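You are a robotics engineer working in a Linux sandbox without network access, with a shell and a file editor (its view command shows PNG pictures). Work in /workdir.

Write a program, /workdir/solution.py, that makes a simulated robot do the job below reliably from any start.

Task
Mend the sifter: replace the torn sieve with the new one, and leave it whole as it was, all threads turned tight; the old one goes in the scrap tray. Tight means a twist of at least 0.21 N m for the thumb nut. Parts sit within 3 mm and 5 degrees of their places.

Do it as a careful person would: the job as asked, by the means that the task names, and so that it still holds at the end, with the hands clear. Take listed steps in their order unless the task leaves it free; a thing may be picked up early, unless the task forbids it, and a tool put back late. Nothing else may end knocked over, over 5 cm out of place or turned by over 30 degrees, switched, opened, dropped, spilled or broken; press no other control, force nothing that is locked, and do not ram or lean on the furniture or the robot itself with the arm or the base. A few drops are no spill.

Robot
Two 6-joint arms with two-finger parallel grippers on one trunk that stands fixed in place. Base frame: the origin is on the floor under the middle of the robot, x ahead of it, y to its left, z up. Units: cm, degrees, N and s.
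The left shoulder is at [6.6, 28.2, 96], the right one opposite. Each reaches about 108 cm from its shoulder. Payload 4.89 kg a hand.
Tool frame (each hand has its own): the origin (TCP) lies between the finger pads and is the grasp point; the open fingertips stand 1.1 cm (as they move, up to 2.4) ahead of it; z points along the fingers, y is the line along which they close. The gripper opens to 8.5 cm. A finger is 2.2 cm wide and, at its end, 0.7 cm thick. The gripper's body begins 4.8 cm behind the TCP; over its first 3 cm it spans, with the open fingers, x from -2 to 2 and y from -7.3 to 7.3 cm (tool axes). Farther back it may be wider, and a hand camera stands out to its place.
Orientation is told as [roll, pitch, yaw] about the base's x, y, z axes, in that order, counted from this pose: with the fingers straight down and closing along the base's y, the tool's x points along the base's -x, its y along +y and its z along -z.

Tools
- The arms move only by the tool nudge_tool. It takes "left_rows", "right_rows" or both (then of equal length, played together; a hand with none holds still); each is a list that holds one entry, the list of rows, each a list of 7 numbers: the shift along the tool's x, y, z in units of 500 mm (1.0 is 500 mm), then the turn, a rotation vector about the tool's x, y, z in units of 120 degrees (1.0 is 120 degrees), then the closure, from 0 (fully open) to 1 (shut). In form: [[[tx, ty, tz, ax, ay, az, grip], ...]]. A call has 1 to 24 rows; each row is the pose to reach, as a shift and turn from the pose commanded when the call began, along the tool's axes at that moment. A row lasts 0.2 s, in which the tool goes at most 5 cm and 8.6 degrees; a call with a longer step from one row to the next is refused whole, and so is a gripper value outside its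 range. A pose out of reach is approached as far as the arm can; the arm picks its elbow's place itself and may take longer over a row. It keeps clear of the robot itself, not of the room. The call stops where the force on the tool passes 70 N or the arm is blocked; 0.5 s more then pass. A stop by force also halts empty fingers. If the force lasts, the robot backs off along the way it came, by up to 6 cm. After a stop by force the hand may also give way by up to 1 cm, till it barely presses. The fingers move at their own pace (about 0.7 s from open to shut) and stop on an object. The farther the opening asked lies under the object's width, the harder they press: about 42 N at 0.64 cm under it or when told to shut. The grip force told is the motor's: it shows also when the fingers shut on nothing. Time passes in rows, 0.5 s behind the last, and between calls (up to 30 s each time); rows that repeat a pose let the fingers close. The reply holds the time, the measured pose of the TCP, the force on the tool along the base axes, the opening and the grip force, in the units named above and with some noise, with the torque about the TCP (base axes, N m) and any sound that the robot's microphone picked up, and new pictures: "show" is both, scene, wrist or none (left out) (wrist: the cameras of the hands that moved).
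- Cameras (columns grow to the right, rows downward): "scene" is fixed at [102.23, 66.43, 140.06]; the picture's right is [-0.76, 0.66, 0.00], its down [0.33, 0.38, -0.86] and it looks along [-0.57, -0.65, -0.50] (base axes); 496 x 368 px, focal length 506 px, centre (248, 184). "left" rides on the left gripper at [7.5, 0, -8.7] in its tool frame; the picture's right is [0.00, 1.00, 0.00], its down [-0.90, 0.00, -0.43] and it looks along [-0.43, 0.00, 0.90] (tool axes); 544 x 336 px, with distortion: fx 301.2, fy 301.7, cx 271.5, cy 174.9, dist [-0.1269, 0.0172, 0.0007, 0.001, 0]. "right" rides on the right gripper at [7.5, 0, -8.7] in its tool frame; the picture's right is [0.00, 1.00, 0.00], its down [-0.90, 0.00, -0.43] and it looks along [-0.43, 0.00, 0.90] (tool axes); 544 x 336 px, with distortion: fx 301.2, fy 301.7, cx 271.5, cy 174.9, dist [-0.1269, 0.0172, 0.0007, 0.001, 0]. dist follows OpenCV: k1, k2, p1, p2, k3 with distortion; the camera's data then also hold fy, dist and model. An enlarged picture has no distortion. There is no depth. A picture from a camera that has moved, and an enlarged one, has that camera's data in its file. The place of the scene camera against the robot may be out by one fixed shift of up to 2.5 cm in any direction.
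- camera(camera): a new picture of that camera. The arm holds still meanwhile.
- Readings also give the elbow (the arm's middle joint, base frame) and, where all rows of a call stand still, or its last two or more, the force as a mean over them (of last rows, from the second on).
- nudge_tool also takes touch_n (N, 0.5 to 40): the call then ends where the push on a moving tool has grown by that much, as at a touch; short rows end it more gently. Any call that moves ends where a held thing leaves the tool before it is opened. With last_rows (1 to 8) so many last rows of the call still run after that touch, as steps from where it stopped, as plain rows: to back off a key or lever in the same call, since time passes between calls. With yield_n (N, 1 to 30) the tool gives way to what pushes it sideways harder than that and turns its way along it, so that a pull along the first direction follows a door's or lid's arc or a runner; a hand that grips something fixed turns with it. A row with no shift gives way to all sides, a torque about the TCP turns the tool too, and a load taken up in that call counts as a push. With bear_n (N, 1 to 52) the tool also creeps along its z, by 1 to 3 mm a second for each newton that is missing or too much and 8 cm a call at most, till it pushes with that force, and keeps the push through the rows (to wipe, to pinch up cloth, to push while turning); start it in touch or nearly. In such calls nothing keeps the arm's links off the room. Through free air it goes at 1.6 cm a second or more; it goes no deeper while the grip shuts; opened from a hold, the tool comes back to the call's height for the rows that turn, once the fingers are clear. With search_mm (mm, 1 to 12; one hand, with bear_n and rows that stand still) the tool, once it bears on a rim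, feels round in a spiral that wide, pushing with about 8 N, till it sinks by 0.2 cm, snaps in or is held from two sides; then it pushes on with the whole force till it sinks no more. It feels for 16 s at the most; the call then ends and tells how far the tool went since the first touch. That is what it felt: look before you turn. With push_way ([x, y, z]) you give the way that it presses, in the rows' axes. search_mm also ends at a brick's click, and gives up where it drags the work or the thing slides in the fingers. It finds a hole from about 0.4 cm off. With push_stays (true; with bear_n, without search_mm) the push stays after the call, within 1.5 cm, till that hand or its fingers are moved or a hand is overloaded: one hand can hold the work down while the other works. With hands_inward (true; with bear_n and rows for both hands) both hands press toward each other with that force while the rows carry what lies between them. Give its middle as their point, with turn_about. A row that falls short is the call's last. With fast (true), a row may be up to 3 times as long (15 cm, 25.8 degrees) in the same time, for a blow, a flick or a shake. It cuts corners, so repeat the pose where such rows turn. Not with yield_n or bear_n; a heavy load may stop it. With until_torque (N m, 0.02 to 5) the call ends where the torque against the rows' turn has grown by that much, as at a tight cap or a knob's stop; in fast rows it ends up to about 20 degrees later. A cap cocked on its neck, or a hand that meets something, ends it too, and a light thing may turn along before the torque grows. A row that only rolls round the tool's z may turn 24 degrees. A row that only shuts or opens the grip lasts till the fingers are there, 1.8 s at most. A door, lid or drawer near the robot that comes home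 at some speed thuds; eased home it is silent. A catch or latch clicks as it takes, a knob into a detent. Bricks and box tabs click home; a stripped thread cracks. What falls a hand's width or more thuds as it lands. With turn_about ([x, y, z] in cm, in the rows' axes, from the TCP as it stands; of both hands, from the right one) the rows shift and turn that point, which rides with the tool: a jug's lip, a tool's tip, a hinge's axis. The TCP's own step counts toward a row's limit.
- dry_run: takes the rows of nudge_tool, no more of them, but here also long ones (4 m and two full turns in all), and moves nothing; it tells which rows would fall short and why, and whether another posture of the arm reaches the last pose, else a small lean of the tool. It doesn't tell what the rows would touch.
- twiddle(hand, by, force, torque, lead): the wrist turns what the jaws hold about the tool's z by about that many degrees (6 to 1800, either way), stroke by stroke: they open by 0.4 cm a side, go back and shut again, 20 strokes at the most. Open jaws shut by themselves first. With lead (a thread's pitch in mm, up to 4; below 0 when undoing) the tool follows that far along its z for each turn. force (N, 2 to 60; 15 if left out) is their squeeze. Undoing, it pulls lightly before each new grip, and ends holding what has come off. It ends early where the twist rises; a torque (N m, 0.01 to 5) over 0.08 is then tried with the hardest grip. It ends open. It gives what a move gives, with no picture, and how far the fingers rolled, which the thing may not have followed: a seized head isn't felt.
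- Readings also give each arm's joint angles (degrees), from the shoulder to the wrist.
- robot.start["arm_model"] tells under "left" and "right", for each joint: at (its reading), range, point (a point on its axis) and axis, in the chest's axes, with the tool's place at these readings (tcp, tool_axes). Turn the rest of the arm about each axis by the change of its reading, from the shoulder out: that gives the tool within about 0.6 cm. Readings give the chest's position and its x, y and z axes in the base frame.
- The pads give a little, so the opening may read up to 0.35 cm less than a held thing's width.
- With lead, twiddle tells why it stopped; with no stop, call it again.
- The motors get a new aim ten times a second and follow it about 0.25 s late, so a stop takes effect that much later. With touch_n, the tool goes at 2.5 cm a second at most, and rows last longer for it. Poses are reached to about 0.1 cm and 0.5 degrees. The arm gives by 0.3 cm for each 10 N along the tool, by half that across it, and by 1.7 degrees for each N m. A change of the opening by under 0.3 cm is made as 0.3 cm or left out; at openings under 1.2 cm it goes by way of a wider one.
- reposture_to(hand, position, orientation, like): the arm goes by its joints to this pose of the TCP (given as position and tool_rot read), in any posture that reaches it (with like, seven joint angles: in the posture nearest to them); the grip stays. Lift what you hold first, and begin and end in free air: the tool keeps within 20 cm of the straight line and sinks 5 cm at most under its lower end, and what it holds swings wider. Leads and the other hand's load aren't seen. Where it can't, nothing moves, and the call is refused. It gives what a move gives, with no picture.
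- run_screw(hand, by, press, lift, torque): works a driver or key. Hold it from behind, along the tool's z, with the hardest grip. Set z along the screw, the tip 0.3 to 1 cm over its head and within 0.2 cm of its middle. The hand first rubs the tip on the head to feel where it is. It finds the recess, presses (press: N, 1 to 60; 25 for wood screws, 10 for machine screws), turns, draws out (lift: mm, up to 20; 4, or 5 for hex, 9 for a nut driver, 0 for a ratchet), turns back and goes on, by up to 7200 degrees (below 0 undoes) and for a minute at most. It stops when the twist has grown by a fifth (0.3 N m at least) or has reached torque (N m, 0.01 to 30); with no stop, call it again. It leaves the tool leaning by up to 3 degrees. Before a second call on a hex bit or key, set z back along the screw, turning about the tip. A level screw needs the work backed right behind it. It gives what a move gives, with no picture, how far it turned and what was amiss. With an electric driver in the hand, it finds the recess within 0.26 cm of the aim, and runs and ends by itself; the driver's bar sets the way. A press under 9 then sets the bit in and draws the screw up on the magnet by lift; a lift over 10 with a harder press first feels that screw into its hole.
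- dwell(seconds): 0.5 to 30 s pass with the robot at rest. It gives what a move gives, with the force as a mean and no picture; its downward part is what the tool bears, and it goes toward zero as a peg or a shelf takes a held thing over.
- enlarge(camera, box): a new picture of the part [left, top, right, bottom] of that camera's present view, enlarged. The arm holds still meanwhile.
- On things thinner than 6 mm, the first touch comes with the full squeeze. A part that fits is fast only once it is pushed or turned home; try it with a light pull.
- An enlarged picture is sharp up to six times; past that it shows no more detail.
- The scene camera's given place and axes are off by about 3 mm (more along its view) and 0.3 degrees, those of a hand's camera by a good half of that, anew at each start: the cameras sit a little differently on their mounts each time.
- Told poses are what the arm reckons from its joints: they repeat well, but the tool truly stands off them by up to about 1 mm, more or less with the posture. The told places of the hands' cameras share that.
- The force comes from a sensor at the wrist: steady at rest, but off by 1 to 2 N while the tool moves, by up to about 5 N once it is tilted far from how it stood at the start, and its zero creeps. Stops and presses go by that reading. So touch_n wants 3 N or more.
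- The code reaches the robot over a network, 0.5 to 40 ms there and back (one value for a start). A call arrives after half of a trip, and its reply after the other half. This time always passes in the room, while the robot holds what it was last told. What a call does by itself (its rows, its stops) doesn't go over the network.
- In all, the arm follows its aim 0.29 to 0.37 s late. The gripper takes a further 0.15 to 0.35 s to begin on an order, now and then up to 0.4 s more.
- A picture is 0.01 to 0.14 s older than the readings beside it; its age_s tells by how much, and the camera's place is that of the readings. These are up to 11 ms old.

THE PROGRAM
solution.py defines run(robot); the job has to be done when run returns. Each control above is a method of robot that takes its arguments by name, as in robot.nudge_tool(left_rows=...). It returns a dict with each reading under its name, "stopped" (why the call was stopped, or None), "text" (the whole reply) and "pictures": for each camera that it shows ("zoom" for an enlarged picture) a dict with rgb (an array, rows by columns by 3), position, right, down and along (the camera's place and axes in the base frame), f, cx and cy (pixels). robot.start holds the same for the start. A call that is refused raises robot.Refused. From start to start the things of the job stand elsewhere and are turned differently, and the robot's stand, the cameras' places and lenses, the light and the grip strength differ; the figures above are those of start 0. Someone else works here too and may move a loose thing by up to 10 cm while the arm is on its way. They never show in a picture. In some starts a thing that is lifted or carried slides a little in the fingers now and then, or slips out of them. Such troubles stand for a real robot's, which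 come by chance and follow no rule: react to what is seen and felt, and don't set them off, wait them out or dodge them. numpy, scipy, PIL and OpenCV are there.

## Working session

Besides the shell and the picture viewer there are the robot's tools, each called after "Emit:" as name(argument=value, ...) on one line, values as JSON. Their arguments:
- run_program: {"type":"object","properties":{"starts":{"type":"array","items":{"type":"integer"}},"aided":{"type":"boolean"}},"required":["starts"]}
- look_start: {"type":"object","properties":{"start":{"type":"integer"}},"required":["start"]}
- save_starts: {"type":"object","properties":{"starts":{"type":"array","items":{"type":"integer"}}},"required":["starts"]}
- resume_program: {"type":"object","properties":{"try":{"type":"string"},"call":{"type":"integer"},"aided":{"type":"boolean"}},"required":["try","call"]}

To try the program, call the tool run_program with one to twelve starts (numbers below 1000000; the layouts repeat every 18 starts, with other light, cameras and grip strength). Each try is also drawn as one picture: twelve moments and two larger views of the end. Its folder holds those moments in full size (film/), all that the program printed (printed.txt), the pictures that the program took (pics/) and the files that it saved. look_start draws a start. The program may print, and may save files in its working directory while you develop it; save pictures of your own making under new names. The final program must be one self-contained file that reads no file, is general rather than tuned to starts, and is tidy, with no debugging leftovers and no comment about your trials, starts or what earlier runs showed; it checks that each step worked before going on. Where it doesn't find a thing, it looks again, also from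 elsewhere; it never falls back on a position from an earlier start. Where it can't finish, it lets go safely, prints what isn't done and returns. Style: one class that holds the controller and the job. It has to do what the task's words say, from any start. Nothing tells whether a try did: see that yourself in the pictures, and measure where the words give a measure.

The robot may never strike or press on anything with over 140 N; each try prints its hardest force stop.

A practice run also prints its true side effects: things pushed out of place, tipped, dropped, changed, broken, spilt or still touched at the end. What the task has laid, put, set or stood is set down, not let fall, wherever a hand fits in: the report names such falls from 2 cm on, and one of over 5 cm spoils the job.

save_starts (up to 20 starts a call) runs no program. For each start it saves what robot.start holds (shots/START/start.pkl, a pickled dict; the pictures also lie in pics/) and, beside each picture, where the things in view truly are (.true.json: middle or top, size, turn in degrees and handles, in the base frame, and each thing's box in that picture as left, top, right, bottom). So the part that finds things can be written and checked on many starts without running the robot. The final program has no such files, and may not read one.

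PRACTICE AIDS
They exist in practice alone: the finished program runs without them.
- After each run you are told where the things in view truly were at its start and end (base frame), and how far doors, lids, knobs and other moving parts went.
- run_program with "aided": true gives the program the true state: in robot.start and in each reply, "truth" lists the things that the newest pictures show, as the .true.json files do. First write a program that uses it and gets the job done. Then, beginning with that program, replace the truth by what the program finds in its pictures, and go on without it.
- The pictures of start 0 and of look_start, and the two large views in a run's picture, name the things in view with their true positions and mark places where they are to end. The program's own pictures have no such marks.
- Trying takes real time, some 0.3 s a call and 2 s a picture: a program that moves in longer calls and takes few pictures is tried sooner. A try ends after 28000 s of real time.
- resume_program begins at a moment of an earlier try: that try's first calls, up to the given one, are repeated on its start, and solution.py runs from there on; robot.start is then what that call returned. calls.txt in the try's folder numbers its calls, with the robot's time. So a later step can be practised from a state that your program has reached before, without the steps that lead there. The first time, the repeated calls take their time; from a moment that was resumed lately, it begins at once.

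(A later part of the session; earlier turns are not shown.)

```bash
cd /workdir; cat src/4_finding.py src/5_planning.py
```

```text
    # ---- Finding things

    def _sweep(self):
        """Wide pictures from high over the working arm's side of the table."""
        for x, y, z in ((40, 40, 120), (62, 50, 118), (76, 30, 114), (58, 22, 120),
                        (44, 8, 120), (66, 0, 114)):
            self._travel(self._pose(x, y * self.arm.side, z), FULL_OPENING)
            yield self._picture()

    def _sight(self, thing, from_here=False):
        """Bring a thing's pose up to date, searching for it if it has left its place."""
        seen = self._observe(thing.shape, thing.pose) if from_here else None
        if seen is None:
            seen = self._inspect(thing.shape, thing.pose)
        tolerance = 1.0 if self.arm.correction is None else 0.35
        if thing.mounted and (seen is None or self._apart(seen, thing.pose) > tolerance):
            self._sight_stand()
            seen = self._inspect(thing.shape, thing.pose)
        if seen is None:
            self._search(thing)
        else:
            thing.pose = seen

    def _confirm(self, part, place, tolerance):
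        """Check that a part lies where it was set down."""
        seen = self._observe(part.shape, place)
        if seen is None or self._apart(seen, place) > tolerance:
            seen = self._inspect(part.shape, place)
        part.pose = place if seen is None else seen
        if seen is None or self._apart(seen, place) > tolerance:
            raise InterruptedError(f"the {part.name} is not seen in its place")

    def _search(self, thing):
        """Look for a thing from several sides round where it last was, then over the table."""
        shape = thing.shape
        last = thing.pose if thing.pose is not None else self._hand()
        near = self._at_height(self._resting(last), TABLE + shape.height)
        tried = [other.pose for other in self.things if other.pose is not None
                 and all(other is not skipped for skipped in (thing, self.held, self.tray))]

        def close_views():
            for turn in (0, 120, 120):
                self._take_stance(shape, near, 24, turn)
                yield self._picture()

        for count, view in enumerate(itertools.chain(close_views(), self._sweep())):
            area = (near, 16) if count < 3 else (self._centre_of(view, near[2, 3]), 35)
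            for pose, _ in self._detect(view, shape, *area):
                if all(self._apart(pose, other) > 2.0 for other in tried):
                    seen = self._inspect(shape, pose)
                    if seen is not None:
                        thing.pose, thing.mounted = seen, False
                        return
                    tried.append(pose)
        raise RuntimeError(f"the {thing.name} is nowhere to be seen")

    def _rod_mark(self, nut):
        """What shows at the top of a nut's rod, and its pose."""
        if nut.mounted:
            return nut.shape, nut.pose
        shape = self.shapes["rod in bar" if self.bar.mounted else "bare rod"]
        return shape, self._at_height(self.stand @ nut.seat, ROD_TOP)

    def _sight_stand(self):
        """Bring the stand's pose up to date from its two rods."""
        for turn in (0, 120, 120, 120):
            ends = [self._inspect(*self._rod_mark(nut)) for nut in self.nuts]
            stand = self._pair(*([] if end is None else [(end, 1)] for end in ends))
            if stand is not None:
                return self._set_stand(stand)
            top = next(part for part in self.things if part.mounted and part.seat[0, 3] == 0)
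            self._take_stance(top.shape, top.pose, 16, turn)
            view = self._picture()
            for middle, _ in self._detect(view, top.shape, self.stand @ top.seat, 14)[:1]:
                stand = self._pair(*(
                    [fit for fit in self._detect(view, shape, self._at_height(middle, end[2, 3]), 9)
                     if abs(self._apart(fit[0], middle) - ROD_OFFSET) < 0.6]
                    for shape, end in map(self._rod_mark, self.nuts)))
                self._set_stand(self._at_height(middle, 0) if stand is None else stand)
        raise InterruptedError("the rods of the stand are not in sight")

    def _pair(self, firsts, seconds):
        """The stand's pose from the best two sightings that lie as far apart as its rods."""
        axis = (1, 0) if self.stand is None else self.stand[:2, 0]
        pairs = [(p + q, a[:2, 3], b[:2, 3]) for a, p in firsts for b, q in seconds
                 if abs(self._apart(a, b) - 2 * ROD_OFFSET) < 0.6 and (b - a)[:2, 3] @ axis >= 0]
        if not pairs:
            return None
        _, a, b = max(pairs, key=lambda pair: pair[0])
        return self._pose(*(a + b) / 2, yaw=math.degrees(math.atan2(*(b - a)[::-1])))

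    def _set_stand(self, stand):
        self.stand = stand
        for thing in self.things:
            if thing.mounted:
                z = (thing.seat if thing.pose is None else thing.pose)[2, 3]
                thing.pose = self._at_height(stand @ thing.seat, z)

    def _inspect(self, shape, near, reach=1.5):
        """The pose of a thing close to where it is expected, from one of two sides; or None."""
        for turn in (0, 90):
            self._take_stance(shape, near, turn=turn)
            if (seen := self._observe(shape, near, reach)) is not None:
                return seen
        return None

    def _observe(self, shape, near, reach=1.5):
        """The pose of a thing close to where it is expected, from where the hand is; or None."""
        view = self._picture(self._apply(near, self._hull(shape, reach)))
        seen = self._detect(view, shape, near, reach)
        return seen[0][0] if seen and seen[0][1] >= CLEARLY_SEEN else None

    def _gauge(self):
        """Measure how the held part lies in the fingers."""
        shape, hand = self.held.shape, self._hand()
        expected = hand @ inv(self.grip)
        view = self._picture(self._apply(expected, self._hull(shape, 0.6)), hide_held=False)
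        freedom = (0.3, 0.1, 0.3, 1.5, 4.0, 1.0)
        pose, support = self._fit(view, shape, expected, freedom)
        if support < CLEARLY_SEEN + 0.1:
            slides = itertools.product((-0.5, 0, 0.5), (-0.6, 0, 0.6), (-20, -8, 0, 8, 20))
            pose, support = max(
                (self._fit(view, shape, expected @ self._pose(x=x, z=z, pitch=pitch), freedom)
                 for x, z, pitch in slides), key=lambda fit: fit[1])
        if support >= CLEARLY_SEEN:
            self.grip = inv(pose) @ hand

    def _calibrate(self, thing):
        """Find how the camera sits on its mount, from views of one thing from all round."""
        arm = self.arm
        self._travel(self._hover(self._hand()), FULL_OPENING)
        self._sight(thing)
        toward = (arm.base - thing.pose[:3, 3]) * (1, 1, 0)
        heading = self._posture(arm, thing.pose).heading
        cameras, pixels = [], []
        for back, height, turn in ((3.5, 6, 150), (8, 12, 110), (3.5, 6, 50),
                                   (3.5, 6, -50), (8, 12, -110), (3.5, 6, -150)):
            position = thing.pose[:3, 3] + back * toward / norm(toward) + (0, 0, height)
            self._travel(self._within_reach(self._pose(*position, yaw=heading + turn)))
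            view = self._picture(self._apply(thing.pose, self._hull(thing.shape, 1.0)))
            for pose, _ in self._detect(view, thing.shape, thing.pose, 1.0)[:1]:
                cameras.append(view)
                pixels.append(self._project(view, pose[:3, 3]))
        if len(cameras) < 4:
            raise InterruptedError(f"the {thing.name} shows in too few pictures")

        def errors(unknown):
            point = thing.pose[:3, 3] + (*unknown[6:], 0)
            misses = [unknown[:6] / (0.2, 0.2, 0.5, 0.2, 0.2, 0.2)]
            for camera, pixel in zip(cameras, pixels):
                moved = SimpleNamespace(**{**vars(camera),
                                           "pose": camera.pose @ self._pose(*unknown[:6])})
                misses.append((self._project(moved, point) - pixel)
                              / self._scale(camera, thing.pose) / 0.015)
            return np.concatenate(misses)

        result = least_squares(errors, np.zeros(8), loss="soft_l1", f_scale=2.0)
        if np.abs(result.fun).max() > 10:
            raise InterruptedError(f"the views of the {thing.name} disagree")
        arm.correction = self._pose(*result.x[:6])

    def _map_table(self, views):
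        """For each cell of the table's plane, the distance to the nearest that is not bare wood."""
        cells, wood, seen = self._cells(), 0, 0
        stand = np.concatenate([self._apply(self._at_height(self.stand, z), self._ring(9.5)[0]
                                            * (1, 0.6, 1)) for z in (TABLE, NUT_TOP)])
        for view in views:
            self._mask(view, stand)
            pixels = self._project(view, cells)
            wood += self._sample(self._coloured(view, WOOD), pixels)
            seen += self._sample(view.free, pixels)
        bare = np.uint8((wood > 0.45 * seen) & (seen > 0.5))
        bare = cv2.morphologyEx(bare, cv2.MORPH_CLOSE, np.ones((3, 3), np.uint8))
        self.table_room = cv2.distanceTransform(bare, cv2.DIST_L2, 5) - 0.5

    @staticmethod
    def _cells():
        x, y = (corner + np.arange(size) for corner, size in zip(MAP_CORNER, MAP_SIZE))
        return np.stack(np.meshgrid(x, y, [TABLE]), axis=-1)[:, :, 0]

    # ---- Planning

    def _choices(self, part):
        """The arms and grips that may be used on a part: upright, or leaning for more reach."""
        side, depth = part.shape.pinch
        leans = (0, 8, -8, 16, -16, 25, 35) if part is self.torn else (0, 8, -8)
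        return [(arm, self._make_grip(way * side, depth, lean, yaw)) for lean in leans
                for arm in self.arms for yaw in (0, 180) for way in ((1, -1) if side else (1,))]

    def _make_grip(self, side, depth, lean, yaw=0):
        return self._pose(y=side, z=depth, pitch=lean, yaw=yaw) @ self._pose(z=PINCH)

    def _turns(self, part, pose):
        """The poses that are the same for a part as the given one."""
        step = part.shape.period or 20
        return [pose @ self._pose(yaw=yaw) for yaw in range(0, 360, step)]

    def _plan(self, part, places, choices):
        """The easiest arm, grip and reading of the part's pose for a move to one of the places."""
        sources = [part.pose] if part.mounted else self._turns(part, part.pose)
        best, plan = -math.inf, None
        for arm, grip in choices:
            lean = math.degrees(math.acos(min(1, grip[2, 2])))
            cost = lean / 3 + 3 * (arm is not self.arm)
            if 10 - cost > best and not (part.mounted and lean > 10):
                end, _ = self._easiest(arm, part, grip, places)
                start, source = self._easiest(arm, part, grip, sources, 1.5)
                if start + end - cost > best:
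                    best, plan = start + end - cost, (arm, grip, source)
        return plan

    def _easiest(self, arm, part, grip, poses, bonus=0.0):
        """Score and pose of the easiest of a part's poses; the first one gets a bonus."""
        twist = self._posture(self.arm, self._hand()).twist
        scores = [self._ease(arm, pose @ grip, part) - bonus * (index > 0)
                  - abs(self._posture(arm, pose @ grip).twist - twist) / 300
                  for index, pose in enumerate(poses)]
        return max(scores), poses[int(np.argmax(scores))]

    def _plan_turning(self, nut):
        """The arm, grip and range of yaws that give the longest strokes on a nut's rod."""
        plans = []
        for arm, lean in itertools.product(self.arms, (0, 8, -8)):
            grip = self._make_grip(*nut.shape.pinch, lean)
            seat = self.stand @ nut.seat
            yaws = self._posture(arm, seat).heading + np.arange(-160, 161, 10)
            usable = [self._ease(arm, self._with_yaw(seat, yaw) @ grip, nut) > -math.inf
                      for yaw in yaws]
            for good, run in itertools.groupby(zip(usable, yaws), key=lambda pair: pair[0]):
                run = [yaw for _, yaw in run]
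                if good and run[-1] - run[0] >= 80:
                    merit = run[-1] - run[0] - 10 * abs(lean) + (arm is self._nearest_arm(self.lid))
                    plans.append(SimpleNamespace(arm=arm, grip=grip, low=run[0], high=run[-1],
                                                 merit=merit))
        if not plans:
            raise RuntimeError(f"the {nut.name} is out of reach")
        return max(plans, key=lambda plan: plan.merit)

    def _nearest_arm(self, thing):
        """The first arm, unless only the other one has the thing within easy reach."""
        where = (self.stand if thing.mounted or thing.pose is None else thing.pose)[:2, 3]
        return min(self.arms, key=lambda arm: max(EASY_REACH, math.dist(arm.base[:2], where)))

    def _reserve(self, part, arms):
        """Choose a spot of bare table for a part, near the stand and in reach of the arms."""
        cells = self._cells()[..., :2]
        room = self.table_room
        taken = [self._columns(other, pose) for other in self.things if other is not part
                 for pose in (other.pose, other.spot) if pose is not None]
        for x, y, radius, _ in np.concatenate([self._stand_columns(), *taken]):
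            room = np.minimum(room, norm(cells - (x, y), axis=-1) - radius)
        distance = norm(cells - self.stand[:2, 3], axis=-1)
        cost = distance - 1.2 * np.minimum(self.table_room - part.shape.radius, 12)
        for arm in arms:
            cost += 10 * np.maximum(norm(cells - arm.base[:2], axis=-1) - EASY_REACH, 0)
        best, part.spot = -math.inf, None
        for yaw in range(0, part.shape.period or 1, 15):
            axis = self._pose(yaw=yaw)[:2, 0]
            margin = np.min([self._sample(room, cells - MAP_CORNER + x * axis)
                             for x in part.shape.centres], axis=0) - part.shape.radius
            merit = np.where((distance > 18) & (margin > 2), 4 * np.minimum(margin, 4) - cost,
                             -math.inf)
            if merit.max() > best:
                best, cell = merit.max(), cells.reshape(-1, 2)[merit.argmax()]
                part.spot = self._pose(*cell, TABLE + part.shape.height, yaw=yaw)
        if part.spot is None:
            raise RuntimeError(f"there is no room on the table for the {part.name}")

    def _block(self, part):
        """Give up a part's spot for good."""
        away = norm(self._cells()[..., :2] - part.spot[:2, 3], axis=-1)
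        self.table_room, part.spot = np.minimum(self.table_room, away), None

    def _take_stance(self, shape, pose, height=5.0, turn=0):
        """Go where the camera sees a thing past the fingers and whatever they hold."""
        _, _, _, roll, pitch, yaw = self._values(self._hand())
        camera = self._camera(self.arm.lens, self.arm.mount, np.eye(4))
        points = self._apply(pose, self._hull(shape, 0.3))
        twist = self._posture(self.arm, self._hand()).twist
        best, stance = -math.inf, None
        for change, x, y in itertools.product(range(-180, 180, 30), (-4, 0, 6, 14),
                                              (0, -4, 4, -8, 8, -13, 13)):
            hand = self._pose(*pose[:3, 3], yaw=yaw + turn + change) @ self._pose(
                -x, -y, height, roll, pitch)
            cost = abs(change) / 60 + math.hypot(x + 2, y) / 8
            if 10 - cost > best:
                hand = self._hover(hand)
                posture = self._posture(self.arm, hand)
                shown = self._sample(camera.free, self._project(camera, self._apply(
                    inv(hand), points))).mean()
                merit = 10 * shown - cost - abs(posture.twist - twist) / 300
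                if posture.spare > 0.5 and abs(posture.twist) < WRIST_RANGE and merit > best:
                    best, stance = merit, hand
        if stance is None:
            raise InterruptedError("there is nowhere to look from")
        self._travel(stance)

    def _within_reach(self, pose, spare=1.0):
        """A safe pose at or above the given one, drawn toward the arm as far as need be."""
        toward = (self.arm.base - pose[:3, 3]) * (1, 1, 0)
        while self._posture(self.arm, self._hover(pose)).spare < spare:
            pose = self._pose(*0.3 * toward / norm(toward)) @ pose
        return self._hover(pose)

    def _ease(self, arm, pose, part):
        """How comfortably a hand works on a part at a pose, up to 5; minus infinity if it can't."""
        posture = self._posture(arm, pose)
        if posture.spare < 0.3 or abs(posture.twist) > WRIST_RANGE:
            return -math.inf
        spare = self._posture(arm, self._hover(pose, arm=arm, part=part)).spare
        columns = [self._columns(other, other.pose) for other in self.things
                   if other is not part and other is not self.tray and other.pose is not None
                   and (other.seat is None or not other.mounted or not self._covers(other, part))]
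        gap, dip = self._gaps(self._spheres(posture, pose, part.shape.opening),
                              np.concatenate([self._stand_columns(), *columns]))
        clearance = np.min(gap[dip > 0], initial=2.5)
        return -math.inf if spare < 0.3 or clearance < 0.4 else min(spare, 2.5) + clearance

    @staticmethod
    def _covers(other, part):
        """Whether a thing has to come off before a part of the sifter can be handled."""
        return other.seat[2, 3] > part.seat[2, 3]

    def _hover(self, pose, arm=None, part=None):
        """The given pose, raised as far as the hand and its load need to move sideways."""
        spheres = self._spheres(self._posture(arm or self.arm, pose), pose, 4.0)
        part = part or self.held
        if part:
            shape = part.shape
            bottom = self._make_grip(*shape.pinch, 0)[2, 3] + shape.height
            extent = shape.radius + shape.pinch[0] + max(shape.centres)
            spheres = np.r_[spheres, [(*pose[:2, 3], pose[2, 3] - bottom + extent, extent)]]
        columns = [(0, 0, math.inf, TABLE + 4.0)]
        if self.stand is not None:
            columns.append((*self.stand[:2, 3], ROD_OFFSET + 1.5, NUT_TOP))
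        gap, dip = self._gaps(spheres, np.array(columns))
        return self._pose(z=max(0.0, (dip + 1.0 - 3 * np.maximum(gap - 2.0, 0)).max())) @ pose

    @staticmethod
    def _gaps(spheres, columns):
        """For each sphere and upright column, their level gap and how far the top overlaps."""
        gap = norm(spheres[:, None, :2] - columns[:, :2], axis=-1) - spheres[:, 3:] - columns[:, 2]
        return gap, columns[:, 3] - spheres[:, 2:3] + spheres[:, 3:]

    def _spheres(self, posture, pose, opening):
        """The hand, its camera and the forearm as rows of x, y, z and radius."""
        spheres = [(-7.5, 0, 10, 3.0), (0, 0, 11, 4.6), (0, 0, 17, 4.6), (0, 0, HAND_LENGTH, 4.5)]
        for side in (-1, 1):
            spheres += [(0, side * (opening / 2 + 0.2), 1.1 - FINGERTIP, 1.1),
                        (0, side * (opening / 2 + 1.5), 2.5, 1.8), (0, side * 4.5, 6.5, 2.5)]
        spheres = np.array(spheres)
        return np.r_[np.c_[self._apply(pose, spheres[:, :3]), spheres[:, 3]],
                     np.c_[posture.links, np.full(len(posture.links), 4.5)]]

    def _columns(self, thing, pose):
        """A thing as rows of x, y, radius and top."""
        centres = self._apply(pose, [(x, 0, 0) for x in thing.shape.centres])
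        return np.insert(centres, 2, thing.shape.radius, axis=1)

    def _stand_columns(self):
        columns = np.array([(side * x, 0, radius, top) for side in (-1, 1) for x, radius, top
                            in ((4.0, 8.9, TABLE + 1.8), (ROD_OFFSET, 0.8, ROD_TOP - 0.8))])
        columns[:, :2] = self._apply(self.stand, columns[:, :3] * (1, 1, 0))[:, :2]
        return columns

    @staticmethod
    def _posture(arm, pose):
        """Spare reach, heading, wrist twist and points along the forearm for a hand's pose."""
        up = pose[:3, 2]
        wrist = pose[:3, 3] + HAND_LENGTH * up - arm.base
        heading = math.atan2(wrist[1], wrist[0]) + arm.side * math.asin(
            min(1, ARM_OFFSET / math.hypot(*wrist[:2])))
        across = np.array([-math.sin(heading), math.cos(heading), 0])
        forward = np.cross(across, up)
        bend = wrist - WRIST_LINK * forward / norm(forward)
        end = bend + arm.side * ARM_OFFSET * across
        length = norm(end)
        along = min(UPPER_ARM, (UPPER_ARM ** 2 - FOREARM ** 2 + length ** 2) / (2 * length))
        rise = math.sqrt(UPPER_ARM ** 2 - along ** 2)
        elbow = (end * along + np.cross(end, across) * rise) / length
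        return SimpleNamespace(
            spare=UPPER_ARM + FOREARM - length, heading=math.degrees(heading),
            twist=math.degrees(math.atan2(-forward @ pose[:3, 1], forward @ pose[:3, 0])),
            links=arm.base + np.r_[np.linspace(bend, end, 3), np.linspace(end, elbow, 7)[1:]])
```

```bash
cd /workdir; cat src/6_motion.py src/7_vision.py src/8_geom.py
```

```text
    # ---- Motion

    def _use(self, arm):
        if arm is not self.arm:
            self._travel(self.arm.home)
            self.arm = arm

    def _travel(self, goal, opening=None):
        """Go to a pose over everything on the way, turning the way that the wrist allows."""
        hand = self._hand()
        start, end = self._values(hand), self._values(goal)
        first, last = self._posture(self.arm, hand), self._posture(self.arm, goal)
        turn = last.twist - first.twist + last.heading - first.heading
        end[5] = start[5] + turn + self._wrap(end[5] - start[5] - turn)
        step = 3.0 if self.held else 4.5
        count = math.ceil(max(norm((end - start)[:3]) / step, norm((end - start)[3:]) / 7.5, 1))
        path = [self._within_reach(self._pose(*values), 0.15)
                for values in np.linspace(start, end, count + 1)]
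        if path[0][2, 3] > start[2] + 1.0:
            self._follow(path[:1], step, hold=0)
        if opening is not None:
            self.arm.opening = opening
        if stopped := self._follow([*path[1:], goal], step, hold=2):
            raise InterruptedError(stopped)

    def _follow(self, path, step=4.0, hold=1, **options):
        """Go straight from the measured pose through the given ones. Returns why it stopped."""
        hand, poses = self._hand(), []
        for start, end in itertools.pairwise([hand, *path]):
            shift = (end - start)[:3, 3]
            turn = Rotation.from_matrix(start[:3, :3].T @ end[:3, :3]).as_rotvec()
            count = math.ceil(max(norm(shift) / step, math.degrees(norm(turn)) / 8) - 0.02)
            for share in np.linspace(0, 1, max(count, 1) + 1)[1:]:
                pose = self._pose(*shift * share) @ start
                pose[:3, :3] = start[:3, :3] @ Rotation.from_rotvec(turn * share).as_matrix()
                poses.append(inv(hand) @ pose)
        return self._play(poses + poses[-1:] * hold, **options)

    def _set_opening(self, opening):
        self.arm.opening = opening
        self._play([np.eye(4)] * 2)

    def _play(self, poses, **options):
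        """Move through poses given in the hand's own frame. Returns why it stopped, if it did."""
        origin, closure = np.eye(4), 1 - self.arm.opening / FULL_OPENING
        for first in range(0, len(poses), 24):
            rows, turn = [], np.zeros(3)
            for pose in poses[first:first + 24]:
                local = TOOL_AXES @ inv(origin) @ pose @ TOOL_AXES
                last, turn = turn, Rotation.from_matrix(local[:3, :3]).as_rotvec(degrees=True)
                if norm(turn - last) > 180:
                    turn *= 1 - 360 / norm(turn)
                rows.append(np.r_[local[:3, 3] / 50, turn / 120, closure].round(7).tolist())
            origin = pose
            self.state = self.robot.nudge_tool(**{f"{self.arm.name}_rows": [rows]}, **options)
            if self.held and not self._grips(self.held):
                part, self.held = self.held, None
                part.pose = None
                raise InterruptedError(f"the {part.name} has slipped out of the fingers")
            if self.state["stopped"]:
                break
        return self.state["stopped"]

    def _reading(self, name):
        return self.state[f"{self.arm.name}_{name}"]

    def _hand(self):
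        return self._pose(*self._reading("position"), *self._reading("tool_rot"))

    # ---- Pictures

    def _picture(self, points=None, hide_held=True):
        """A picture from the working hand's camera, enlarged round the given points if it pays."""
        arm, hand = self.arm, self._hand()
        camera = self._camera(arm.lens, hand @ arm.mount, hand)
        size = np.array(camera.free.shape[::-1])
        pixels = np.array([(0, 0), size]) if points is None else self._project(camera, points)
        low, high = (pixels.min(0) - 6).clip(0, size - 40), (pixels.max(0) + 6).clip(40, size)
        if all(high - low < 0.75 * size):
            box = np.r_[low, np.maximum(high, low + 40)].astype(int).tolist()
            picture = self.robot.enlarge(camera=arm.name, box=box)["pictures"]["zoom"]
        else:
            picture = self.robot.camera(camera=arm.name)["pictures"][arm.name]
        view = self._camera(picture, self._camera_pose(picture), hand, hide_held)
        rgb = picture["rgb"].astype(np.float32) / 255
        view.image = rgb / rgb.mean()
        view.hsv = cv2.cvtColor(cv2.GaussianBlur(rgb, (0, 0), 1.2), cv2.COLOR_RGB2HSV)
        view.hsv[..., 0] = self._wrap(view.hsv[..., 0])
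        return view

    @staticmethod
    def _camera_pose(picture):
        pose = np.eye(4)
        pose[:3] = np.c_[picture["right"], picture["down"], picture["along"], picture["position"]]
        return pose

    def _camera(self, lens, told, hand, hide_held=True):
        """A calibrated camera, with a mask of what the fingers and their load leave free."""
        view = SimpleNamespace(
            pose=told if self.arm.correction is None else told @ self.arm.correction,
            focal=np.array([lens["f"], lens.get("fy", lens["f"])]),
            centre=np.array([lens["cx"], lens["cy"]]), dist=lens.get("dist", np.zeros(5)),
            free=np.ones(lens["rgb"].shape[:2], np.uint8))
        inner = self._reading("grip_width") / 2
        tip = FINGERTIP - (inner / 3.9) ** 3
        for side in (-1, 1):
            for half, ys, zs in ((1.15, (inner - 0.05, inner + 1.0), (-tip, 2.0)),
                                 (1.3, (inner + 0.3, inner + 2.0), (0.8, 3.0)),
                                 (1.5, (inner + 0.8, 7.5), (3.0, 5.0))):
                box = [(x, side * y, z) for x in (-half, half) for y in ys for z in zs]
                self._mask(view, self._apply(hand, box))
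        if self.held and hide_held:
            self._mask(view, self._apply(hand @ inv(self.grip), self._hull(self.held.shape, 0.2)))
        return view

    def _centre_of(self, view, z):
        """The place at a height that the middle of a picture shows."""
        return self._along_ray(view, self._pose(*view.pose[:3, 3] + view.pose[:3, 2]), z)

    def _along_ray(self, view, pose, z):
        """A pose moved along the line of sight to a height."""
        ray = pose[:3, 3] - view.pose[:3, 3]
        return self._pose(*ray * (z - pose[2, 3]) / ray[2]) @ pose

    def _mask(self, view, points):
        outline = cv2.convexHull(np.int32(self._project(view, points).clip(-9999, 9999)))
        cv2.fillConvexPoly(view.free, outline, 0)

    @staticmethod
    def _project(view, points):
        local = (points - view.pose[:3, 3]) @ view.pose[:3, :3]
        depth = np.maximum(local[..., 2], 0.5)
        x, y = local[..., 0] / depth, local[..., 1] / depth
        k1, k2, p1, p2, k3 = view.dist
        r2 = x * x + y * y
        radial = 1 + r2 * (k1 + r2 * (k2 + r2 * k3))
        return view.centre + view.focal * np.stack(
            [x * radial + 2 * p1 * x * y + p2 * (r2 + 2 * x * x),
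             y * radial + 2 * p2 * x * y + p1 * (r2 + 2 * y * y)], axis=-1)

    @staticmethod
    def _sample(image, pixels):
        """Values of an image at the given pixels, and zero outside it."""
        grid = np.float32(pixels).clip(-9, 9999).reshape(-1, 2)
        padded = np.resize(grid, (len(grid) // 1024 + 1, 1024, 2))
        values = cv2.remap(np.float32(image), padded, None, cv2.INTER_LINEAR)
        return values.reshape(-1, *image.shape[2:])[:len(grid)].reshape(
            pixels.shape[:-1] + image.shape[2:])

    @staticmethod
    def _coloured(view, colour):
        return (cv2.inRange(view.hsv, *np.float32(colour)) > 0) & (view.free > 0)

    @staticmethod
    def _scale(view, pose):
        """Pixels to a centimetre at a place."""
        return view.focal[0] / math.dist(view.pose[:3, 3], pose[:3, 3])

    @staticmethod
    def _gradients(view, blur):
        """The colour structure tensor, scaled to the squared height of a step."""
        image = cv2.GaussianBlur(view.image, (0, 0), blur)
        gx, gy = (cv2.Sobel(image, -1, *order, scale=blur * 0.31) for order in ((1, 0), (0, 1)))
        return np.dstack([(gx * gx).mean(2), (gx * gy).mean(2), (gy * gy).mean(2)])

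    def _edge_strength(self, tensor, pixels, normals):
        """Squared contrast across the given normals, and in all directions together."""
        xx, xy, yy = np.moveaxis(self._sample(tensor, pixels), -1, 0)
        nx, ny = normals[..., 0], normals[..., 1]
        return np.maximum(xx * nx * nx + 2 * xy * nx * ny + yy * ny * ny, 0), xx + yy

    def _outline(self, view, shape, poses):
        """Pixels, normals and visibility of a shape's edge points at one pose or at many."""
        points = self._apply(poses, shape.edges[0])
        tangents, facing = (part @ poses[..., :3, :3].swapaxes(-1, -2) for part in shape.edges[1:])
        pixels = self._project(view, points)
        along = self._project(view, points + 0.01 * tangents) - pixels
        normals = along[..., ::-1] * (1, -1) / (norm(along, axis=-1)[..., None] + 1e-9)
        shown = (facing * (view.pose[:3, 3] - points)).sum(-1) >= 0
        return pixels, normals, shown & (self._sample(view.free, pixels) > 0.99)

    def _fit(self, view, shape, start, freedom, slack=None):
        """Pull a shape onto a picture's edges.

        freedom gives the expected error of start along and about its own axes (zero holds it).
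        Returns the pose and the share of the outline that the picture bears out.
        """
        scale, free = self._scale(view, start), np.flatnonzero(freedom)
        tensor = self._gradients(view, max(0.8, 0.02 * scale))
        noise, prior = max(0.6, 0.02 * scale), np.diag(np.take(freedom, free) ** -2.0)
        change, probe = np.zeros(6), np.diag([0.01] * 3 + [0.1] * 3)
        for shrink in (1.0, 1.0, 0.7, 0.5, 0.35, 0.25, 0.25):
            reach = max(2.5, (slack or 2 * shape.step) * scale * shrink)
            pose = start @ self._pose(*change)
            pixels, normals, shown = self._outline(view, shape, pose)
            offsets = np.arange(-math.ceil(reach) - 1, math.ceil(reach) + 2)
            across, total = self._edge_strength(
                tensor, pixels[:, None] + offsets[:, None] * normals[:, None], normals[:, None])
            height = np.sqrt(across)
            before, middle, after = height[:, :-2], height[:, 1:-1], height[:, 2:]
            peaks = (middle > before) & (middle >= after) & (across > 0.7 * total)[:, 1:-1]
            merit = peaks * np.minimum(middle, 0.4) * np.exp(-(offsets[1:-1] / reach) ** 2)
            best = np.arange(len(pixels)), merit.argmax(1)
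            bend = np.minimum(before - 2 * middle + after, -1e-9)[best]
            error = offsets[1:-1][best[1]] + ((before - after)[best] / (2 * bend)).clip(-1, 1)
            strength = middle[best] * peaks[best] * shown
            weight = strength ** 2 / (strength ** 2 + 0.01) / (1 + (2.5 * error / reach) ** 2)
            weight *= 20 / len(pixels) / noise ** 2
            nudged = np.array([start @ self._pose(*(change + probe[k])) for k in free])
            moved = self._project(view, self._apply(nudged, shape.edges[0])) - pixels
            slope = (moved * normals).sum(-1) / probe[free, free][:, None]
            change[free] += np.linalg.solve((slope * weight) @ slope.T + prior,
                                            (slope * weight) @ error - prior @ change[free])
        borne_out = (strength > 0.04) & (np.abs(error) < max(1.2, 0.07 * scale))
        return start @ self._pose(*change), borne_out.sum() / max(shown.sum(), 0.5 * len(shown))

    def _detect(self, view, shape, near, reach):
        """Upright things of a shape within reach of a pose and at its height, the clearest first."""
        x, y, z, _, _, yaw = self._values(near)
        step = max(shape.step, 1.2 / self._scale(view, near), reach / 130)
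        line = np.arange(-reach, reach + step, step)
        shifts = np.stack(np.meshgrid(x + line, y + line, [z]), axis=-1).reshape(-1, 3)
        colour = self._sample(self._coloured(view, shape.colour),
                              self._project(view, shifts[:, None] + shape.probes)).mean(1)
        shifts = shifts[colour > 0.6]
        half_turn = min(shape.period / 2, 6 * reach)
        tensor = self._gradients(view, max(0.8, 0.6 * step * self._scale(view, near)))
        scores, yaws = np.full(len(shifts), -1.0), np.zeros(len(shifts))
        for turn in np.arange(-half_turn, half_turn + 1, 3.0):
            for first in range(0, len(shifts), 4000):
                batch = slice(first, first + 4000)
                poses = np.tile(self._pose(yaw=yaw + turn), (len(shifts[batch]), 1, 1))
                poses[:, :3, 3] = shifts[batch]
                pixels, normals, shown = self._outline(view, shape, poses)
                across, total = self._edge_strength(tensor, pixels, normals)
                score = ((2 * across - total) / (total + 0.02) * shown).mean(1)
                yaws[batch][score > scores[batch]] = yaw + turn
                scores[batch] = np.maximum(score, scores[batch])
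        found, freedom = [], (1.0, 1.0, 0.3, 0, 0, 5.0 if shape.period else 0)
        for _ in range(6):
            if not len(scores) or scores.max() < 0.1:
                break
            best = scores.argmax()
            starts = [self._along_ray(view, self._pose(*shifts[best], yaw=yaws[best]), z + error)
                      for error in ((0, -0.6, 0.6) if self.arm.correction is None else (0,))]
            pose, support = max((self._fit(view, shape, start, freedom, 2 * step)
                                 for start in starts), key=lambda fit: fit[1])
            found.append((self._along_ray(view, pose, z), support))
            scores[norm(shifts - shifts[best], axis=1) < 0.5 * shape.radius + step] = -1
        return sorted((fit for fit in found if fit[1] >= GLIMPSED), key=lambda fit: -fit[1])

    # ---- Geometry

    @staticmethod
    def _pose(x=0.0, y=0.0, z=0.0, roll=0.0, pitch=0.0, yaw=0.0):
        pose = np.eye(4)
        pose[:3, :3] = Rotation.from_euler("xyz", (roll, pitch, yaw), degrees=True).as_matrix()
        pose[:3, 3] = x, y, z
        return pose

    @staticmethod
    def _values(pose):
        """The six numbers that _pose takes."""
        return np.r_[pose[:3, 3], Rotation.from_matrix(pose[:3, :3]).as_euler("xyz", degrees=True)]

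    @staticmethod
    def _apply(pose, points):
        return np.asarray(points) @ pose[..., :3, :3].swapaxes(-1, -2) + pose[..., None, :3, 3]

    @staticmethod
    def _apart(first, second):
        """Level distance between two poses."""
        return math.dist(first[:2, 3], second[:2, 3])

    @staticmethod
    def _wrap(angle):
        return (angle + 180.0) % 360.0 - 180.0

    @staticmethod
    def _at_height(pose, z):
        pose = pose.copy()
        pose[2, 3] = z
        return pose

    def _with_yaw(self, pose, yaw):
        """An upright pose at the same place."""
        return self._pose(*pose[:3, 3], yaw=yaw)

    @staticmethod
    def _ring(radius, z=0.0, count=36, x=0.0, facing=0):
        """Points, tangents and the side from which each shows (outward 1, inward -1, any 0)."""
        angle = np.linspace(0, 2 * np.pi, count, endpoint=False) + 0.1
        out = np.c_[np.cos(angle), np.sin(angle), np.zeros(count)]
        return np.array([out * radius + (x, 0, z), np.cross((0, 0, 1), out), out * facing])

    @staticmethod
    def _rectangle(half_x, half_y, corner, spacing):
        """The straight parts of a level rectangle, laid out as in _ring."""
        rows = []
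        for along, length, width in (((1, 0, 0), half_x, half_y), ((0, 1, 0), half_y, half_x)):
            along, across = np.array(along), np.cross((0, 0, 1), along)
            for t in np.linspace(corner - length, length - corner, round(2 * length / spacing)):
                rows += [(along * t + across * side, along, (0, 0, 0)) for side in (-width, width)]
        return np.array(rows).swapaxes(0, 1)

    def _make_shapes(self):
        """What each kind of thing looks like, the room that it takes and how it is gripped."""
        ring, rectangle = self._ring, self._rectangle

        def shape(edges, probes, colour, step, radius, height, period=0, centres=(0.0,), **grip):
            return SimpleNamespace(
                edges=np.concatenate(edges, axis=1), probes=probes[0], colour=colour, step=step,
                radius=radius, height=height, period=period, centres=centres, **grip)

        rim = [ring(5.02, 0, 48), ring(4.76, 0, 48), ring(4.68, -3.15, 48, facing=-1)]
        wall = dict(pinch=(4.85, -1.25), width=0.4, squeeze=0.0, opening=2.5)
        tip = [ring(0.275, 0, 24), ring(0.4, -0.125, 24, facing=-1)]
        holes = [ring(0.48, 0, 24, x) for x in (-ROD_OFFSET, ROD_OFFSET)]
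        return {
            "nut": shape([ring(1.49), ring(0.415, 0, 24), ring(1.47, -1.1, 24, facing=1)],
                         ring(0.95, 0, 8), GREY, 0.12, 1.5, 1.6,
                         pinch=(0.0, -0.6), width=2.95, squeeze=2.6, opening=4.6),
            "bar": shape([rectangle(9.5, 1.3, 0.3, 0.8), *holes], ring(0.6, 0, 6), PALE, 0.25,
                         2.0, 1.4, 180, (-8.0, -4.0, 0.0, 4.0, 8.0),
                         pinch=(0.0, -0.5), width=2.65, squeeze=2.15, opening=4.6),
            "lid": shape([ring(1.47, -0.05), ring(4.98, -2.15, 48)], ring(0.8, 0, 8), GREY, 0.2, 5.05, 3.0,
                         pinch=(0.0, -0.8), width=3.0, squeeze=2.5, opening=4.8),
            "sieve": shape(rim, ring(1.5, -3.0, 8), GREY, 0.2, 5.0, 3.9, **wall),
            "torn sieve": shape(rim, ring(2.5, -3.0, 8), DULL, 0.2, 5.0, 3.9, **wall),
            "tray": shape([rectangle(7.5, 7.5, 1.5, 1.0)], ring(3.5, -2.6, 8), RED, 0.4,
                          9.5, 3.0, 90),
            "bare rod": shape([*tip, ring(0.76, -2.3, 24)], ring(0.1, 0, 3), GREY, 0.06, 0.8, 2.3),
            "rod in bar": shape([*tip, ring(0.5, -0.9, 24, facing=1)], ring(0.1, 0, 3), GREY,
                                0.06, 0.8, 0.9),
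        }

    def _hull(self, shape, margin):
        """Points round the top and the bottom of a shape, in its own frame."""
        return np.concatenate([self._ring(shape.radius + margin, z, 12, x)[0]
                               for x in shape.centres for z in (0.0, -shape.height)])


def run(robot):
    SifterMender(robot).run()
```

```bash
cd /workdir; cat dev/trace.py; cat dev/ed.py; cat dev/rep.py; cat lg.sh mk.sh; cat dev/tt.py; ls runs | tail -20; ls runs/016_start125 | head -20
```

```text
# ======== dev tracer ========
import pickle as _pk, time as _tm, traceback as _tb
import builtins as _bi
def print(*a):
    with open('log.txt', 'a') as f: _bi.print(*a, file=f)
    if not str(a[0]).startswith((' ', 'Done')): _bi.print(*a)
_N = [0]; _D = [0]; _TR = {}
def _f(m, a):
    if isinstance(a, np.ndarray) and a.shape == (4, 4):
        v = m._values(a); return '<%.2f %.2f %.2f|%.1f %.1f %.1f>' % tuple(v)
    if isinstance(a, SimpleNamespace):
        if hasattr(a, 'name'): return a.name
        if hasattr(a, 'edges'): return [k for k, v in m.shapes.items() if v is a][0]
        if hasattr(a, 'low'): return '%s[%.0f,%.0f]' % (a.arm.name, a.low, a.high)
        return 'view%s' % getattr(a, 'n', '')
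    if isinstance(a, (list, tuple)): return '(' + ','.join(_f(m, b) for b in a[:3]) + ')'
    if isinstance(a, (float, np.floating)): return '%.2f' % a
    return str(a)[:70]
def _wrapm(name, extra=None):
    old = getattr(SifterMender, name)
    def new(m, *a, **k):
        r = old(m, *a, **k)
        print('  %6.1f c%d %s(%s) -> %s %s' % (m.state['time'], m.robot.calls, name[1:], ' '.join(_f(m, b) for b in a), _f(m, r), extra(m) if extra else ''))
        return r
    setattr(SifterMender, name, new)
def _st(m):
    return '%s F%s T%s w%.2f/%.0f' % (_f(m, m._hand()), m._reading('contact_force'), m._reading('ft_torque')[2], m._reading('grip_width'), m._reading('grip_force'))
for _n in ('_close_on', '_turn', '_lower', '_set_down', '_lift', '_is_caught', '_regrip'): _wrapm(_n, _st)
_wrapm('_detect'); _wrapm('_release', _st); _wrapm('_confirm'); _wrapm('_set_stand'); _wrapm('_search')
_wrapm('_reserve', lambda m: [_f(m, t.spot) for t in m.things if t.spot is not None][-9:] if 0 else '')
_wrapm('_calibrate', lambda m: np.round(m._values(m.arm.correction), 3))
_og = SifterMender._gauge
def _gauge(m):
    g = m.grip; fits = []; of = m._fit
    m._fit = lambda *a, **k: (fits.append(of(*a, **k)), fits[-1])[1]
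    _og(m); del m._fit
    print('  %6.1f GAUGE %s %s q%.2f/%.2f w%.2f' % (m.state['time'], m.held.name, _f(m, g @ inv(m.grip)), fits[0][1], max(f[1] for f in fits), m._reading('grip_width')))
SifterMender._gauge = _gauge
_op = SifterMender._picture
def _picture(m, points=None, hide_held=True):
    v = _op(m, points, hide_held); v.n = _N[0]; _N[0] += 1
    _pk.dump(dict(pic=m.robot.pic, pose=v.pose, free=v.free, hand=m._hand(), arm=m.arm.name, cal=m.arm.correction is not None, held=m.held and m.held.name, grip=m.grip, width=m._reading('grip_width'), truth=m.robot.truth), open('v%03d.pkl' % v.n, 'wb'))
    return v
SifterMender._picture = _picture
_od = SifterMender._detect
def _detect(m, view, shape, near, reach):
    r = _od(m, view, shape, near, reach)
    _TR.setdefault('det', []).append((view.n, _f(m, shape), near, reach, r)); _pk.dump(_TR, open('trace.pkl', 'wb'))
    return r
SifterMender._detect = _detect
_oa = SifterMender._attempt
def _attempt(m, title, *a):
    d = {k: v for k, v in vars(m).items() if k != 'robot'}
    _pk.dump(d, open('ck%d.pkl' % m.robot.calls, 'wb')); print('  CK', m.robot.calls, title)
    return _oa(m, title, *a)
SifterMender._attempt = _attempt
def _restore(robot, path):
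    m = SifterMender.__new__(SifterMender); d = _pk.load(open(path, 'rb')); vars(m).update(d)
    m.robot = _R(robot); m.robot.calls = int(path.split('ck')[-1][:-4]); m.state = {**m.state, **robot.start}
    old, m.shapes = m.shapes, m._make_shapes()
    for t in m.things: t.shape = m.shapes[[k for k, v in old.items() if v is t.shape][0]]
    return m
def _tru(m, *names):
    return ' '.join('%s(%s y%d t%d)' % (x['name'].split()[0][:5], ' '.join(map(str, x['centre'])), x['yaw'], x['tilt']) for x in _TR['truth'][-1][2] if 'centre' in x and any(n in x['name'] for n in names))
class _R:
    def __init__(s, r): s.r = r; s.start = r.start; s.Refused = r.Refused; s.calls = 0; s.truth = None
    def __getattr__(s, n):
        def call(**k):
            o = getattr(s.r, n)(**k); s.calls += 1
            if o.get('pictures'): s.pic = list(o['pictures'].values())[0]; s.truth = o.get('truth')
            if o.get('truth'): _TR.setdefault('truth', []).append((s.calls, {k: v for k, v in o.items() if k.endswith(('_position', '_tool_rot', 'contact_force', 'ft_torque', 'grip_width')) or k == 'time'}, o['truth']))
            odd = [l for l in o['text'].split('\n') if not l.startswith(('right_', 'left_', 'chest', 'time', 'left joints', 'right joints')) and 'as was asked' not in l and 'amount asked' not in l]
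            if odd and n == 'nudge_tool': print('      c%d NOTE' % s.calls, [l[:200] for l in odd])
            return o
        return call
def run(robot):
    m = SifterMender(_R(robot))
    try: m.run()
    except Exception: print(_tb.format_exc())
    _TR.update(room=m.table_room); _pk.dump(_TR, open('trace.pkl', 'wb'))
import glob
def rep(old,new,count=1):
    hits=[(p,open(p).read()) for p in sorted(glob.glob('/workdir/src/*.py'))]
    hits=[(p,s) for p,s in hits if old in s]
    n=sum(s.count(old) for p,s in hits)
    assert n and (count==0 or n==count),(n,old)
    for p,s in hits: open(p,'w').write(s.replace(old,new))
def method(name,new):
    """replace a whole method (with its decorator)"""
    import re
    for p in sorted(glob.glob('/workdir/src/*.py')):
        s=open(p).read()
        m=re.search(r'(    @staticmethod\n)?    def '+name+r'\(.*?(?=\n    @staticmethod\n|\n    def |\n\ndef |\Z)',s,re.S)
        if m:
            tail=s[m.end():]
            new=new.strip('\n')
            body=(new+'\n'+('\n' if not tail else '')) if new else ''
            open(p,'w').write(s[:m.start()]+body+(tail if new else tail[1:])); return
    raise KeyError(name)
"""short report on runs: messages, weak detections, odd gauges, moved things"""
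import sys,re,pickle,glob,os,numpy as np
for pat in sys.argv[1:]:
  for d in sorted(glob.glob(f'/workdir/runs/{pat}*')):
    L=open(d+'/log.txt').read().split('\n'); out=[]
    for l in L:
        l2=l.strip().replace('0.0 0.0 ','')
        if l.startswith(('Trying','Giving','Trace','While')) or 'NOTE' in l or 'search(' in l: out.append(l2[:200])
        elif 'GAUGE' in l:
            v=[float(x) for x in re.findall(r'-?\d+\.\d+',l.split('<')[1])]
            if max(map(abs,v[:3]))>.28 or max(map(abs,v[3:6]))>1.8 or v[7]<.76: out.append(l2)
        elif ' detect(' in l and not re.search(r' (35|16|14|9)\) ->',l):
            q=re.findall(r'>,([\d.]+)\)',l)
            if not q or float(q[0])<.74: out.append(l2[:130])
        elif ' set_down(' in l:
            g=float(re.search(r'-> (-?[\d.]+)',l).group(1))
            if abs(g)>.22: out.append(l2[:130])
        elif 'calibrate(' in l: out.append(l2.split('-> None')[1])
    tw=re.findall(r'twist of ([\d.]+)','\n'.join(L)); print('==',os.path.basename(d),'done',sum(l.startswith('Done') for l in L),'twist',tw)
    for o in out[:int(os.environ.get('N',25))]: print('  ',o)
    T=pickle.load(open(d+'/trace.pkl','rb')).get('truth',[]); last={}
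    for c,t,tr in T:
        for x in tr:
            if 'centre' in x and x['name']!='thumb nut':
                p=np.array(x['centre']); n=x['name']
                if n in last and abs(p[2]-last[n][0][2])<.15 and abs(x['foot_top_z'][0]-76)<.12 and np.hypot(*(p-last[n][0])[:2])>1.2: print('   MOVED',n,last[n],p,c,x['yaw'])
                last[n]=(p,c,x['yaw'])
#!/bin/sh
# lg.sh run [from-pattern]  : compact log
awk -v p="${2:-.}" '$0~p{f=1} f' runs/$1/log.txt | grep -v " turn(.*False\|regrip\|is_caught.*True\|close_on.*nut\|set_down\|reserve\| 35) ->\|release" | sed 's/0\.0 0\.0 //g; s/ -> None//; s/ thumb//' | cut -c1-170
#!/bin/sh
cd /workdir; cat src/*.py > solution.py; [ "$1" = dev ] && cat dev/trace.py $2 >> solution.py; python -c "import ast;ast.parse(open('solution.py').read())"; wc -l solution.py
import pickle,sys
run,a,b=sys.argv[1],int(sys.argv[2]),int(sys.argv[3]); names=sys.argv[4:]
T=pickle.load(open(f'runs/{run}/trace.pkl','rb'))['truth']; last=None
for c,t,tr in T:
    if a<=c<=b:
        s=' '.join('%s(%s y%d t%d)'%(x['name'].split()[0][:5],' '.join(map(str,x['centre'])),x['yaw'],x['tilt']) for x in tr if 'centre' in x and any(n in x['name'] for n in names))
        if s!=last: print(c,s); last=s
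004_start0
005_start0
006_start0
007_start0
008_start0
009_start0
010_start0
011_start0
012_start100
012_start103
013_start100
013_start103
014_start100
014_start103
015_start109
015_start115
015_start119
015_start125
016_start115
016_start125
calls.txt
ck0.pkl
ck109.pkl
ck13.pkl
ck296.pkl
ck330.pkl
ck347.pkl
ck364.pkl
ck401.pkl
ck424.pkl
ck444.pkl
ck464.pkl
ck487.pkl
ck576.pkl
film
film.png
log.txt
pics
printed.txt
solution.py
```

```bash
cd /workdir; python dev/rep.py 016; grep "CK " runs/016_start125/log.txt; python dev/tt.py 016_start125 0 700 stand | head -90
```

```text
== 016_start115 done 13 twist []
    [ 0.03   0.046 -0.144  0.052  0.013 -0.044]
   Trying again to unscrew the second nut: the second nut has moved
   347.0 GAUGE clamp bar <0.02 0.04 -0.38|0.2 0.3 0.1> q0.98/0.98 w2.59
   410.8 GAUGE upper sieve <-0.02 0.10 -0.53|0.1 -0.4 -0.0> q0.49/0.78 w0.40
    [ 0.186 -0.049  0.084  0.259 -0.086  0.041]
   672.5 GAUGE clamp bar <0.13 0.03 -0.39|-0.2 0.1 -0.1> q0.95/0.95 w2.59
   MOVED banana leaf (array([108. ,  55.1,  76.3]), 248, 45.0) [132.8   5.6  76.4] 295 45.0
   MOVED banana leaf (array([132.8,   5.6,  76.4]), 303, 45.0) [108.   55.1  76.3] 327 45.0
== 016_start125 done 13 twist []
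    [ 0.107  0.098  0.132 -0.024  0.03   0.057]
    [-0.018  0.113 -0.159  0.022 -0.037 -0.231]
   507.7 GAUGE second nut <-0.43 0.02 0.15|-0.1 -0.2 -0.0> q1.00/1.00 w2.92
   534.0 c301 detect(view69 rod in bar <74.89 8.75 96.00|-51.0> 1.50) -> ()
   543.3 c304 detect(view70 rod in bar <74.89 8.75 96.00|-51.0> 1.50) -> ()
   640.4 GAUGE upper sieve <0.01 0.01 -0.18|-0.5 2.1 0.0> q0.68/0.68 w0.41
   756.6 c413 detect(view93 sieve <81.01 3.32 84.90|-61.0> 1.50) -> ((<80.90 3.38 84.90|-61.0>,0.64))
   763.4 GAUGE new sieve <-0.02 -0.04 -0.75|-0.3 -0.3 -0.0> q0.43/0.99 w0.41
   803.1 GAUGE upper sieve <0.03 -0.01 -0.56|-0.3 0.2 0.0> q0.49/0.84 w0.41
   881.6 GAUGE clamp bar <0.07 0.02 -0.31|-0.1 0.5 -0.1> q0.96/0.96 w2.58
   MOVED banana leaf (array([108. ,  48.1,  76.3]), 364, 45.0) [132.8  -1.5  76.4] 393 45.0
   MOVED banana leaf (array([132.8,  -1.5,  76.4]), 401, 45.0) [108.   48.1  76.3] 403 45.0
  CK 0 find the sifter, the new sieve and the tray
  CK 13 unscrew the first nut
  CK 109 unscrew the second nut
  CK 296 take off the clamp bar
  CK 330 take off the lid
  CK 347 take off the upper sieve
  CK 364 put the torn sieve in the tray
  CK 401 put on the new sieve
  CK 424 put on the upper sieve
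  CK 444 put on the lid
  CK 464 put on the clamp bar
  CK 487 screw the first nut tight
  CK 576 screw the second nut tight
1 sifte(79.7 4.4 86.0 y-51 t0)
54 sifte(79.6 4.4 86.0 y-51 t0)
64 sifte(79.6 4.4 86.0 y-52 t0)
76 sifte(79.6 4.5 86.0 y-52 t0)
134 sifte(79.8 4.5 86.0 y-54 t0)
135 sifte(79.8 4.4 86.0 y-53 t0)
136 sifte(79.8 4.3 86.0 y-53 t0)
157 sifte(79.8 4.2 86.0 y-53 t0)
165 sifte(79.9 4.2 86.0 y-54 t0)
166 sifte(79.9 4.2 86.0 y-53 t0)
167 sifte(79.8 4.1 86.0 y-53 t0)
175 sifte(80.0 4.1 86.0 y-54 t0)
176 sifte(80.1 4.1 86.0 y-54 t0)
184 sifte(80.0 4.0 86.0 y-55 t0)
185 sifte(80.2 4.0 86.0 y-55 t0)
194 sifte(80.2 4.0 86.0 y-56 t0)
195 sifte(80.4 3.9 86.0 y-57 t0)
204 sifte(80.5 3.9 86.0 y-58 t0)
206 sifte(80.5 3.8 86.0 y-58 t0)
214 sifte(80.7 3.8 86.0 y-59 t0)
224 sifte(80.7 3.7 86.0 y-60 t0)
225 sifte(80.7 3.7 86.0 y-59 t0)
242 sifte(80.7 3.6 86.0 y-60 t0)
243 sifte(80.8 3.5 86.0 y-60 t0)
263 sifte(80.8 3.3 86.0 y-60 t0)
272 sifte(80.9 3.3 86.0 y-61 t0)
282 sifte(81.0 3.3 86.0 y-61 t0)
505 sifte(80.9 3.3 86.0 y-61 t0)
506 sifte(81.0 3.4 86.0 y-61 t0)
509 sifte(80.9 3.3 86.0 y-61 t0)
510 sifte(80.9 3.4 86.0 y-61 t0)
532 sifte(81.0 3.4 86.0 y-61 t0)
549 sifte(81.0 3.5 86.0 y-61 t0)
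573 sifte(80.9 3.5 86.0 y-62 t0)
594 sifte(81.0 3.5 86.0 y-62 t0)
595 sifte(81.3 3.5 86.0 y-63 t0)
596 sifte(81.4 3.4 86.0 y-63 t0)
597 sifte(81.4 3.5 86.0 y-63 t0)
605 sifte(81.4 3.4 86.0 y-63 t0)
613 sifte(81.3 3.1 86.0 y-61 t0)
621 sifte(81.4 2.9 86.0 y-60 t0)
637 sifte(81.4 2.6 86.0 y-59 t0)
645 sifte(81.4 2.3 86.0 y-57 t0)
653 sifte(81.3 2.2 86.0 y-57 t0)
660 sifte(81.4 2.2 86.0 y-57 t0)
661 sifte(81.4 2.2 86.0 y-56 t0)
669 sifte(81.3 1.9 86.0 y-55 t0)
677 sifte(81.2 1.6 86.0 y-53 t0)
684 sifte(81.3 1.6 86.0 y-53 t0)
685 sifte(81.2 1.5 86.0 y-52 t0)
693 sifte(81.2 1.1 86.0 y-50 t0)
```

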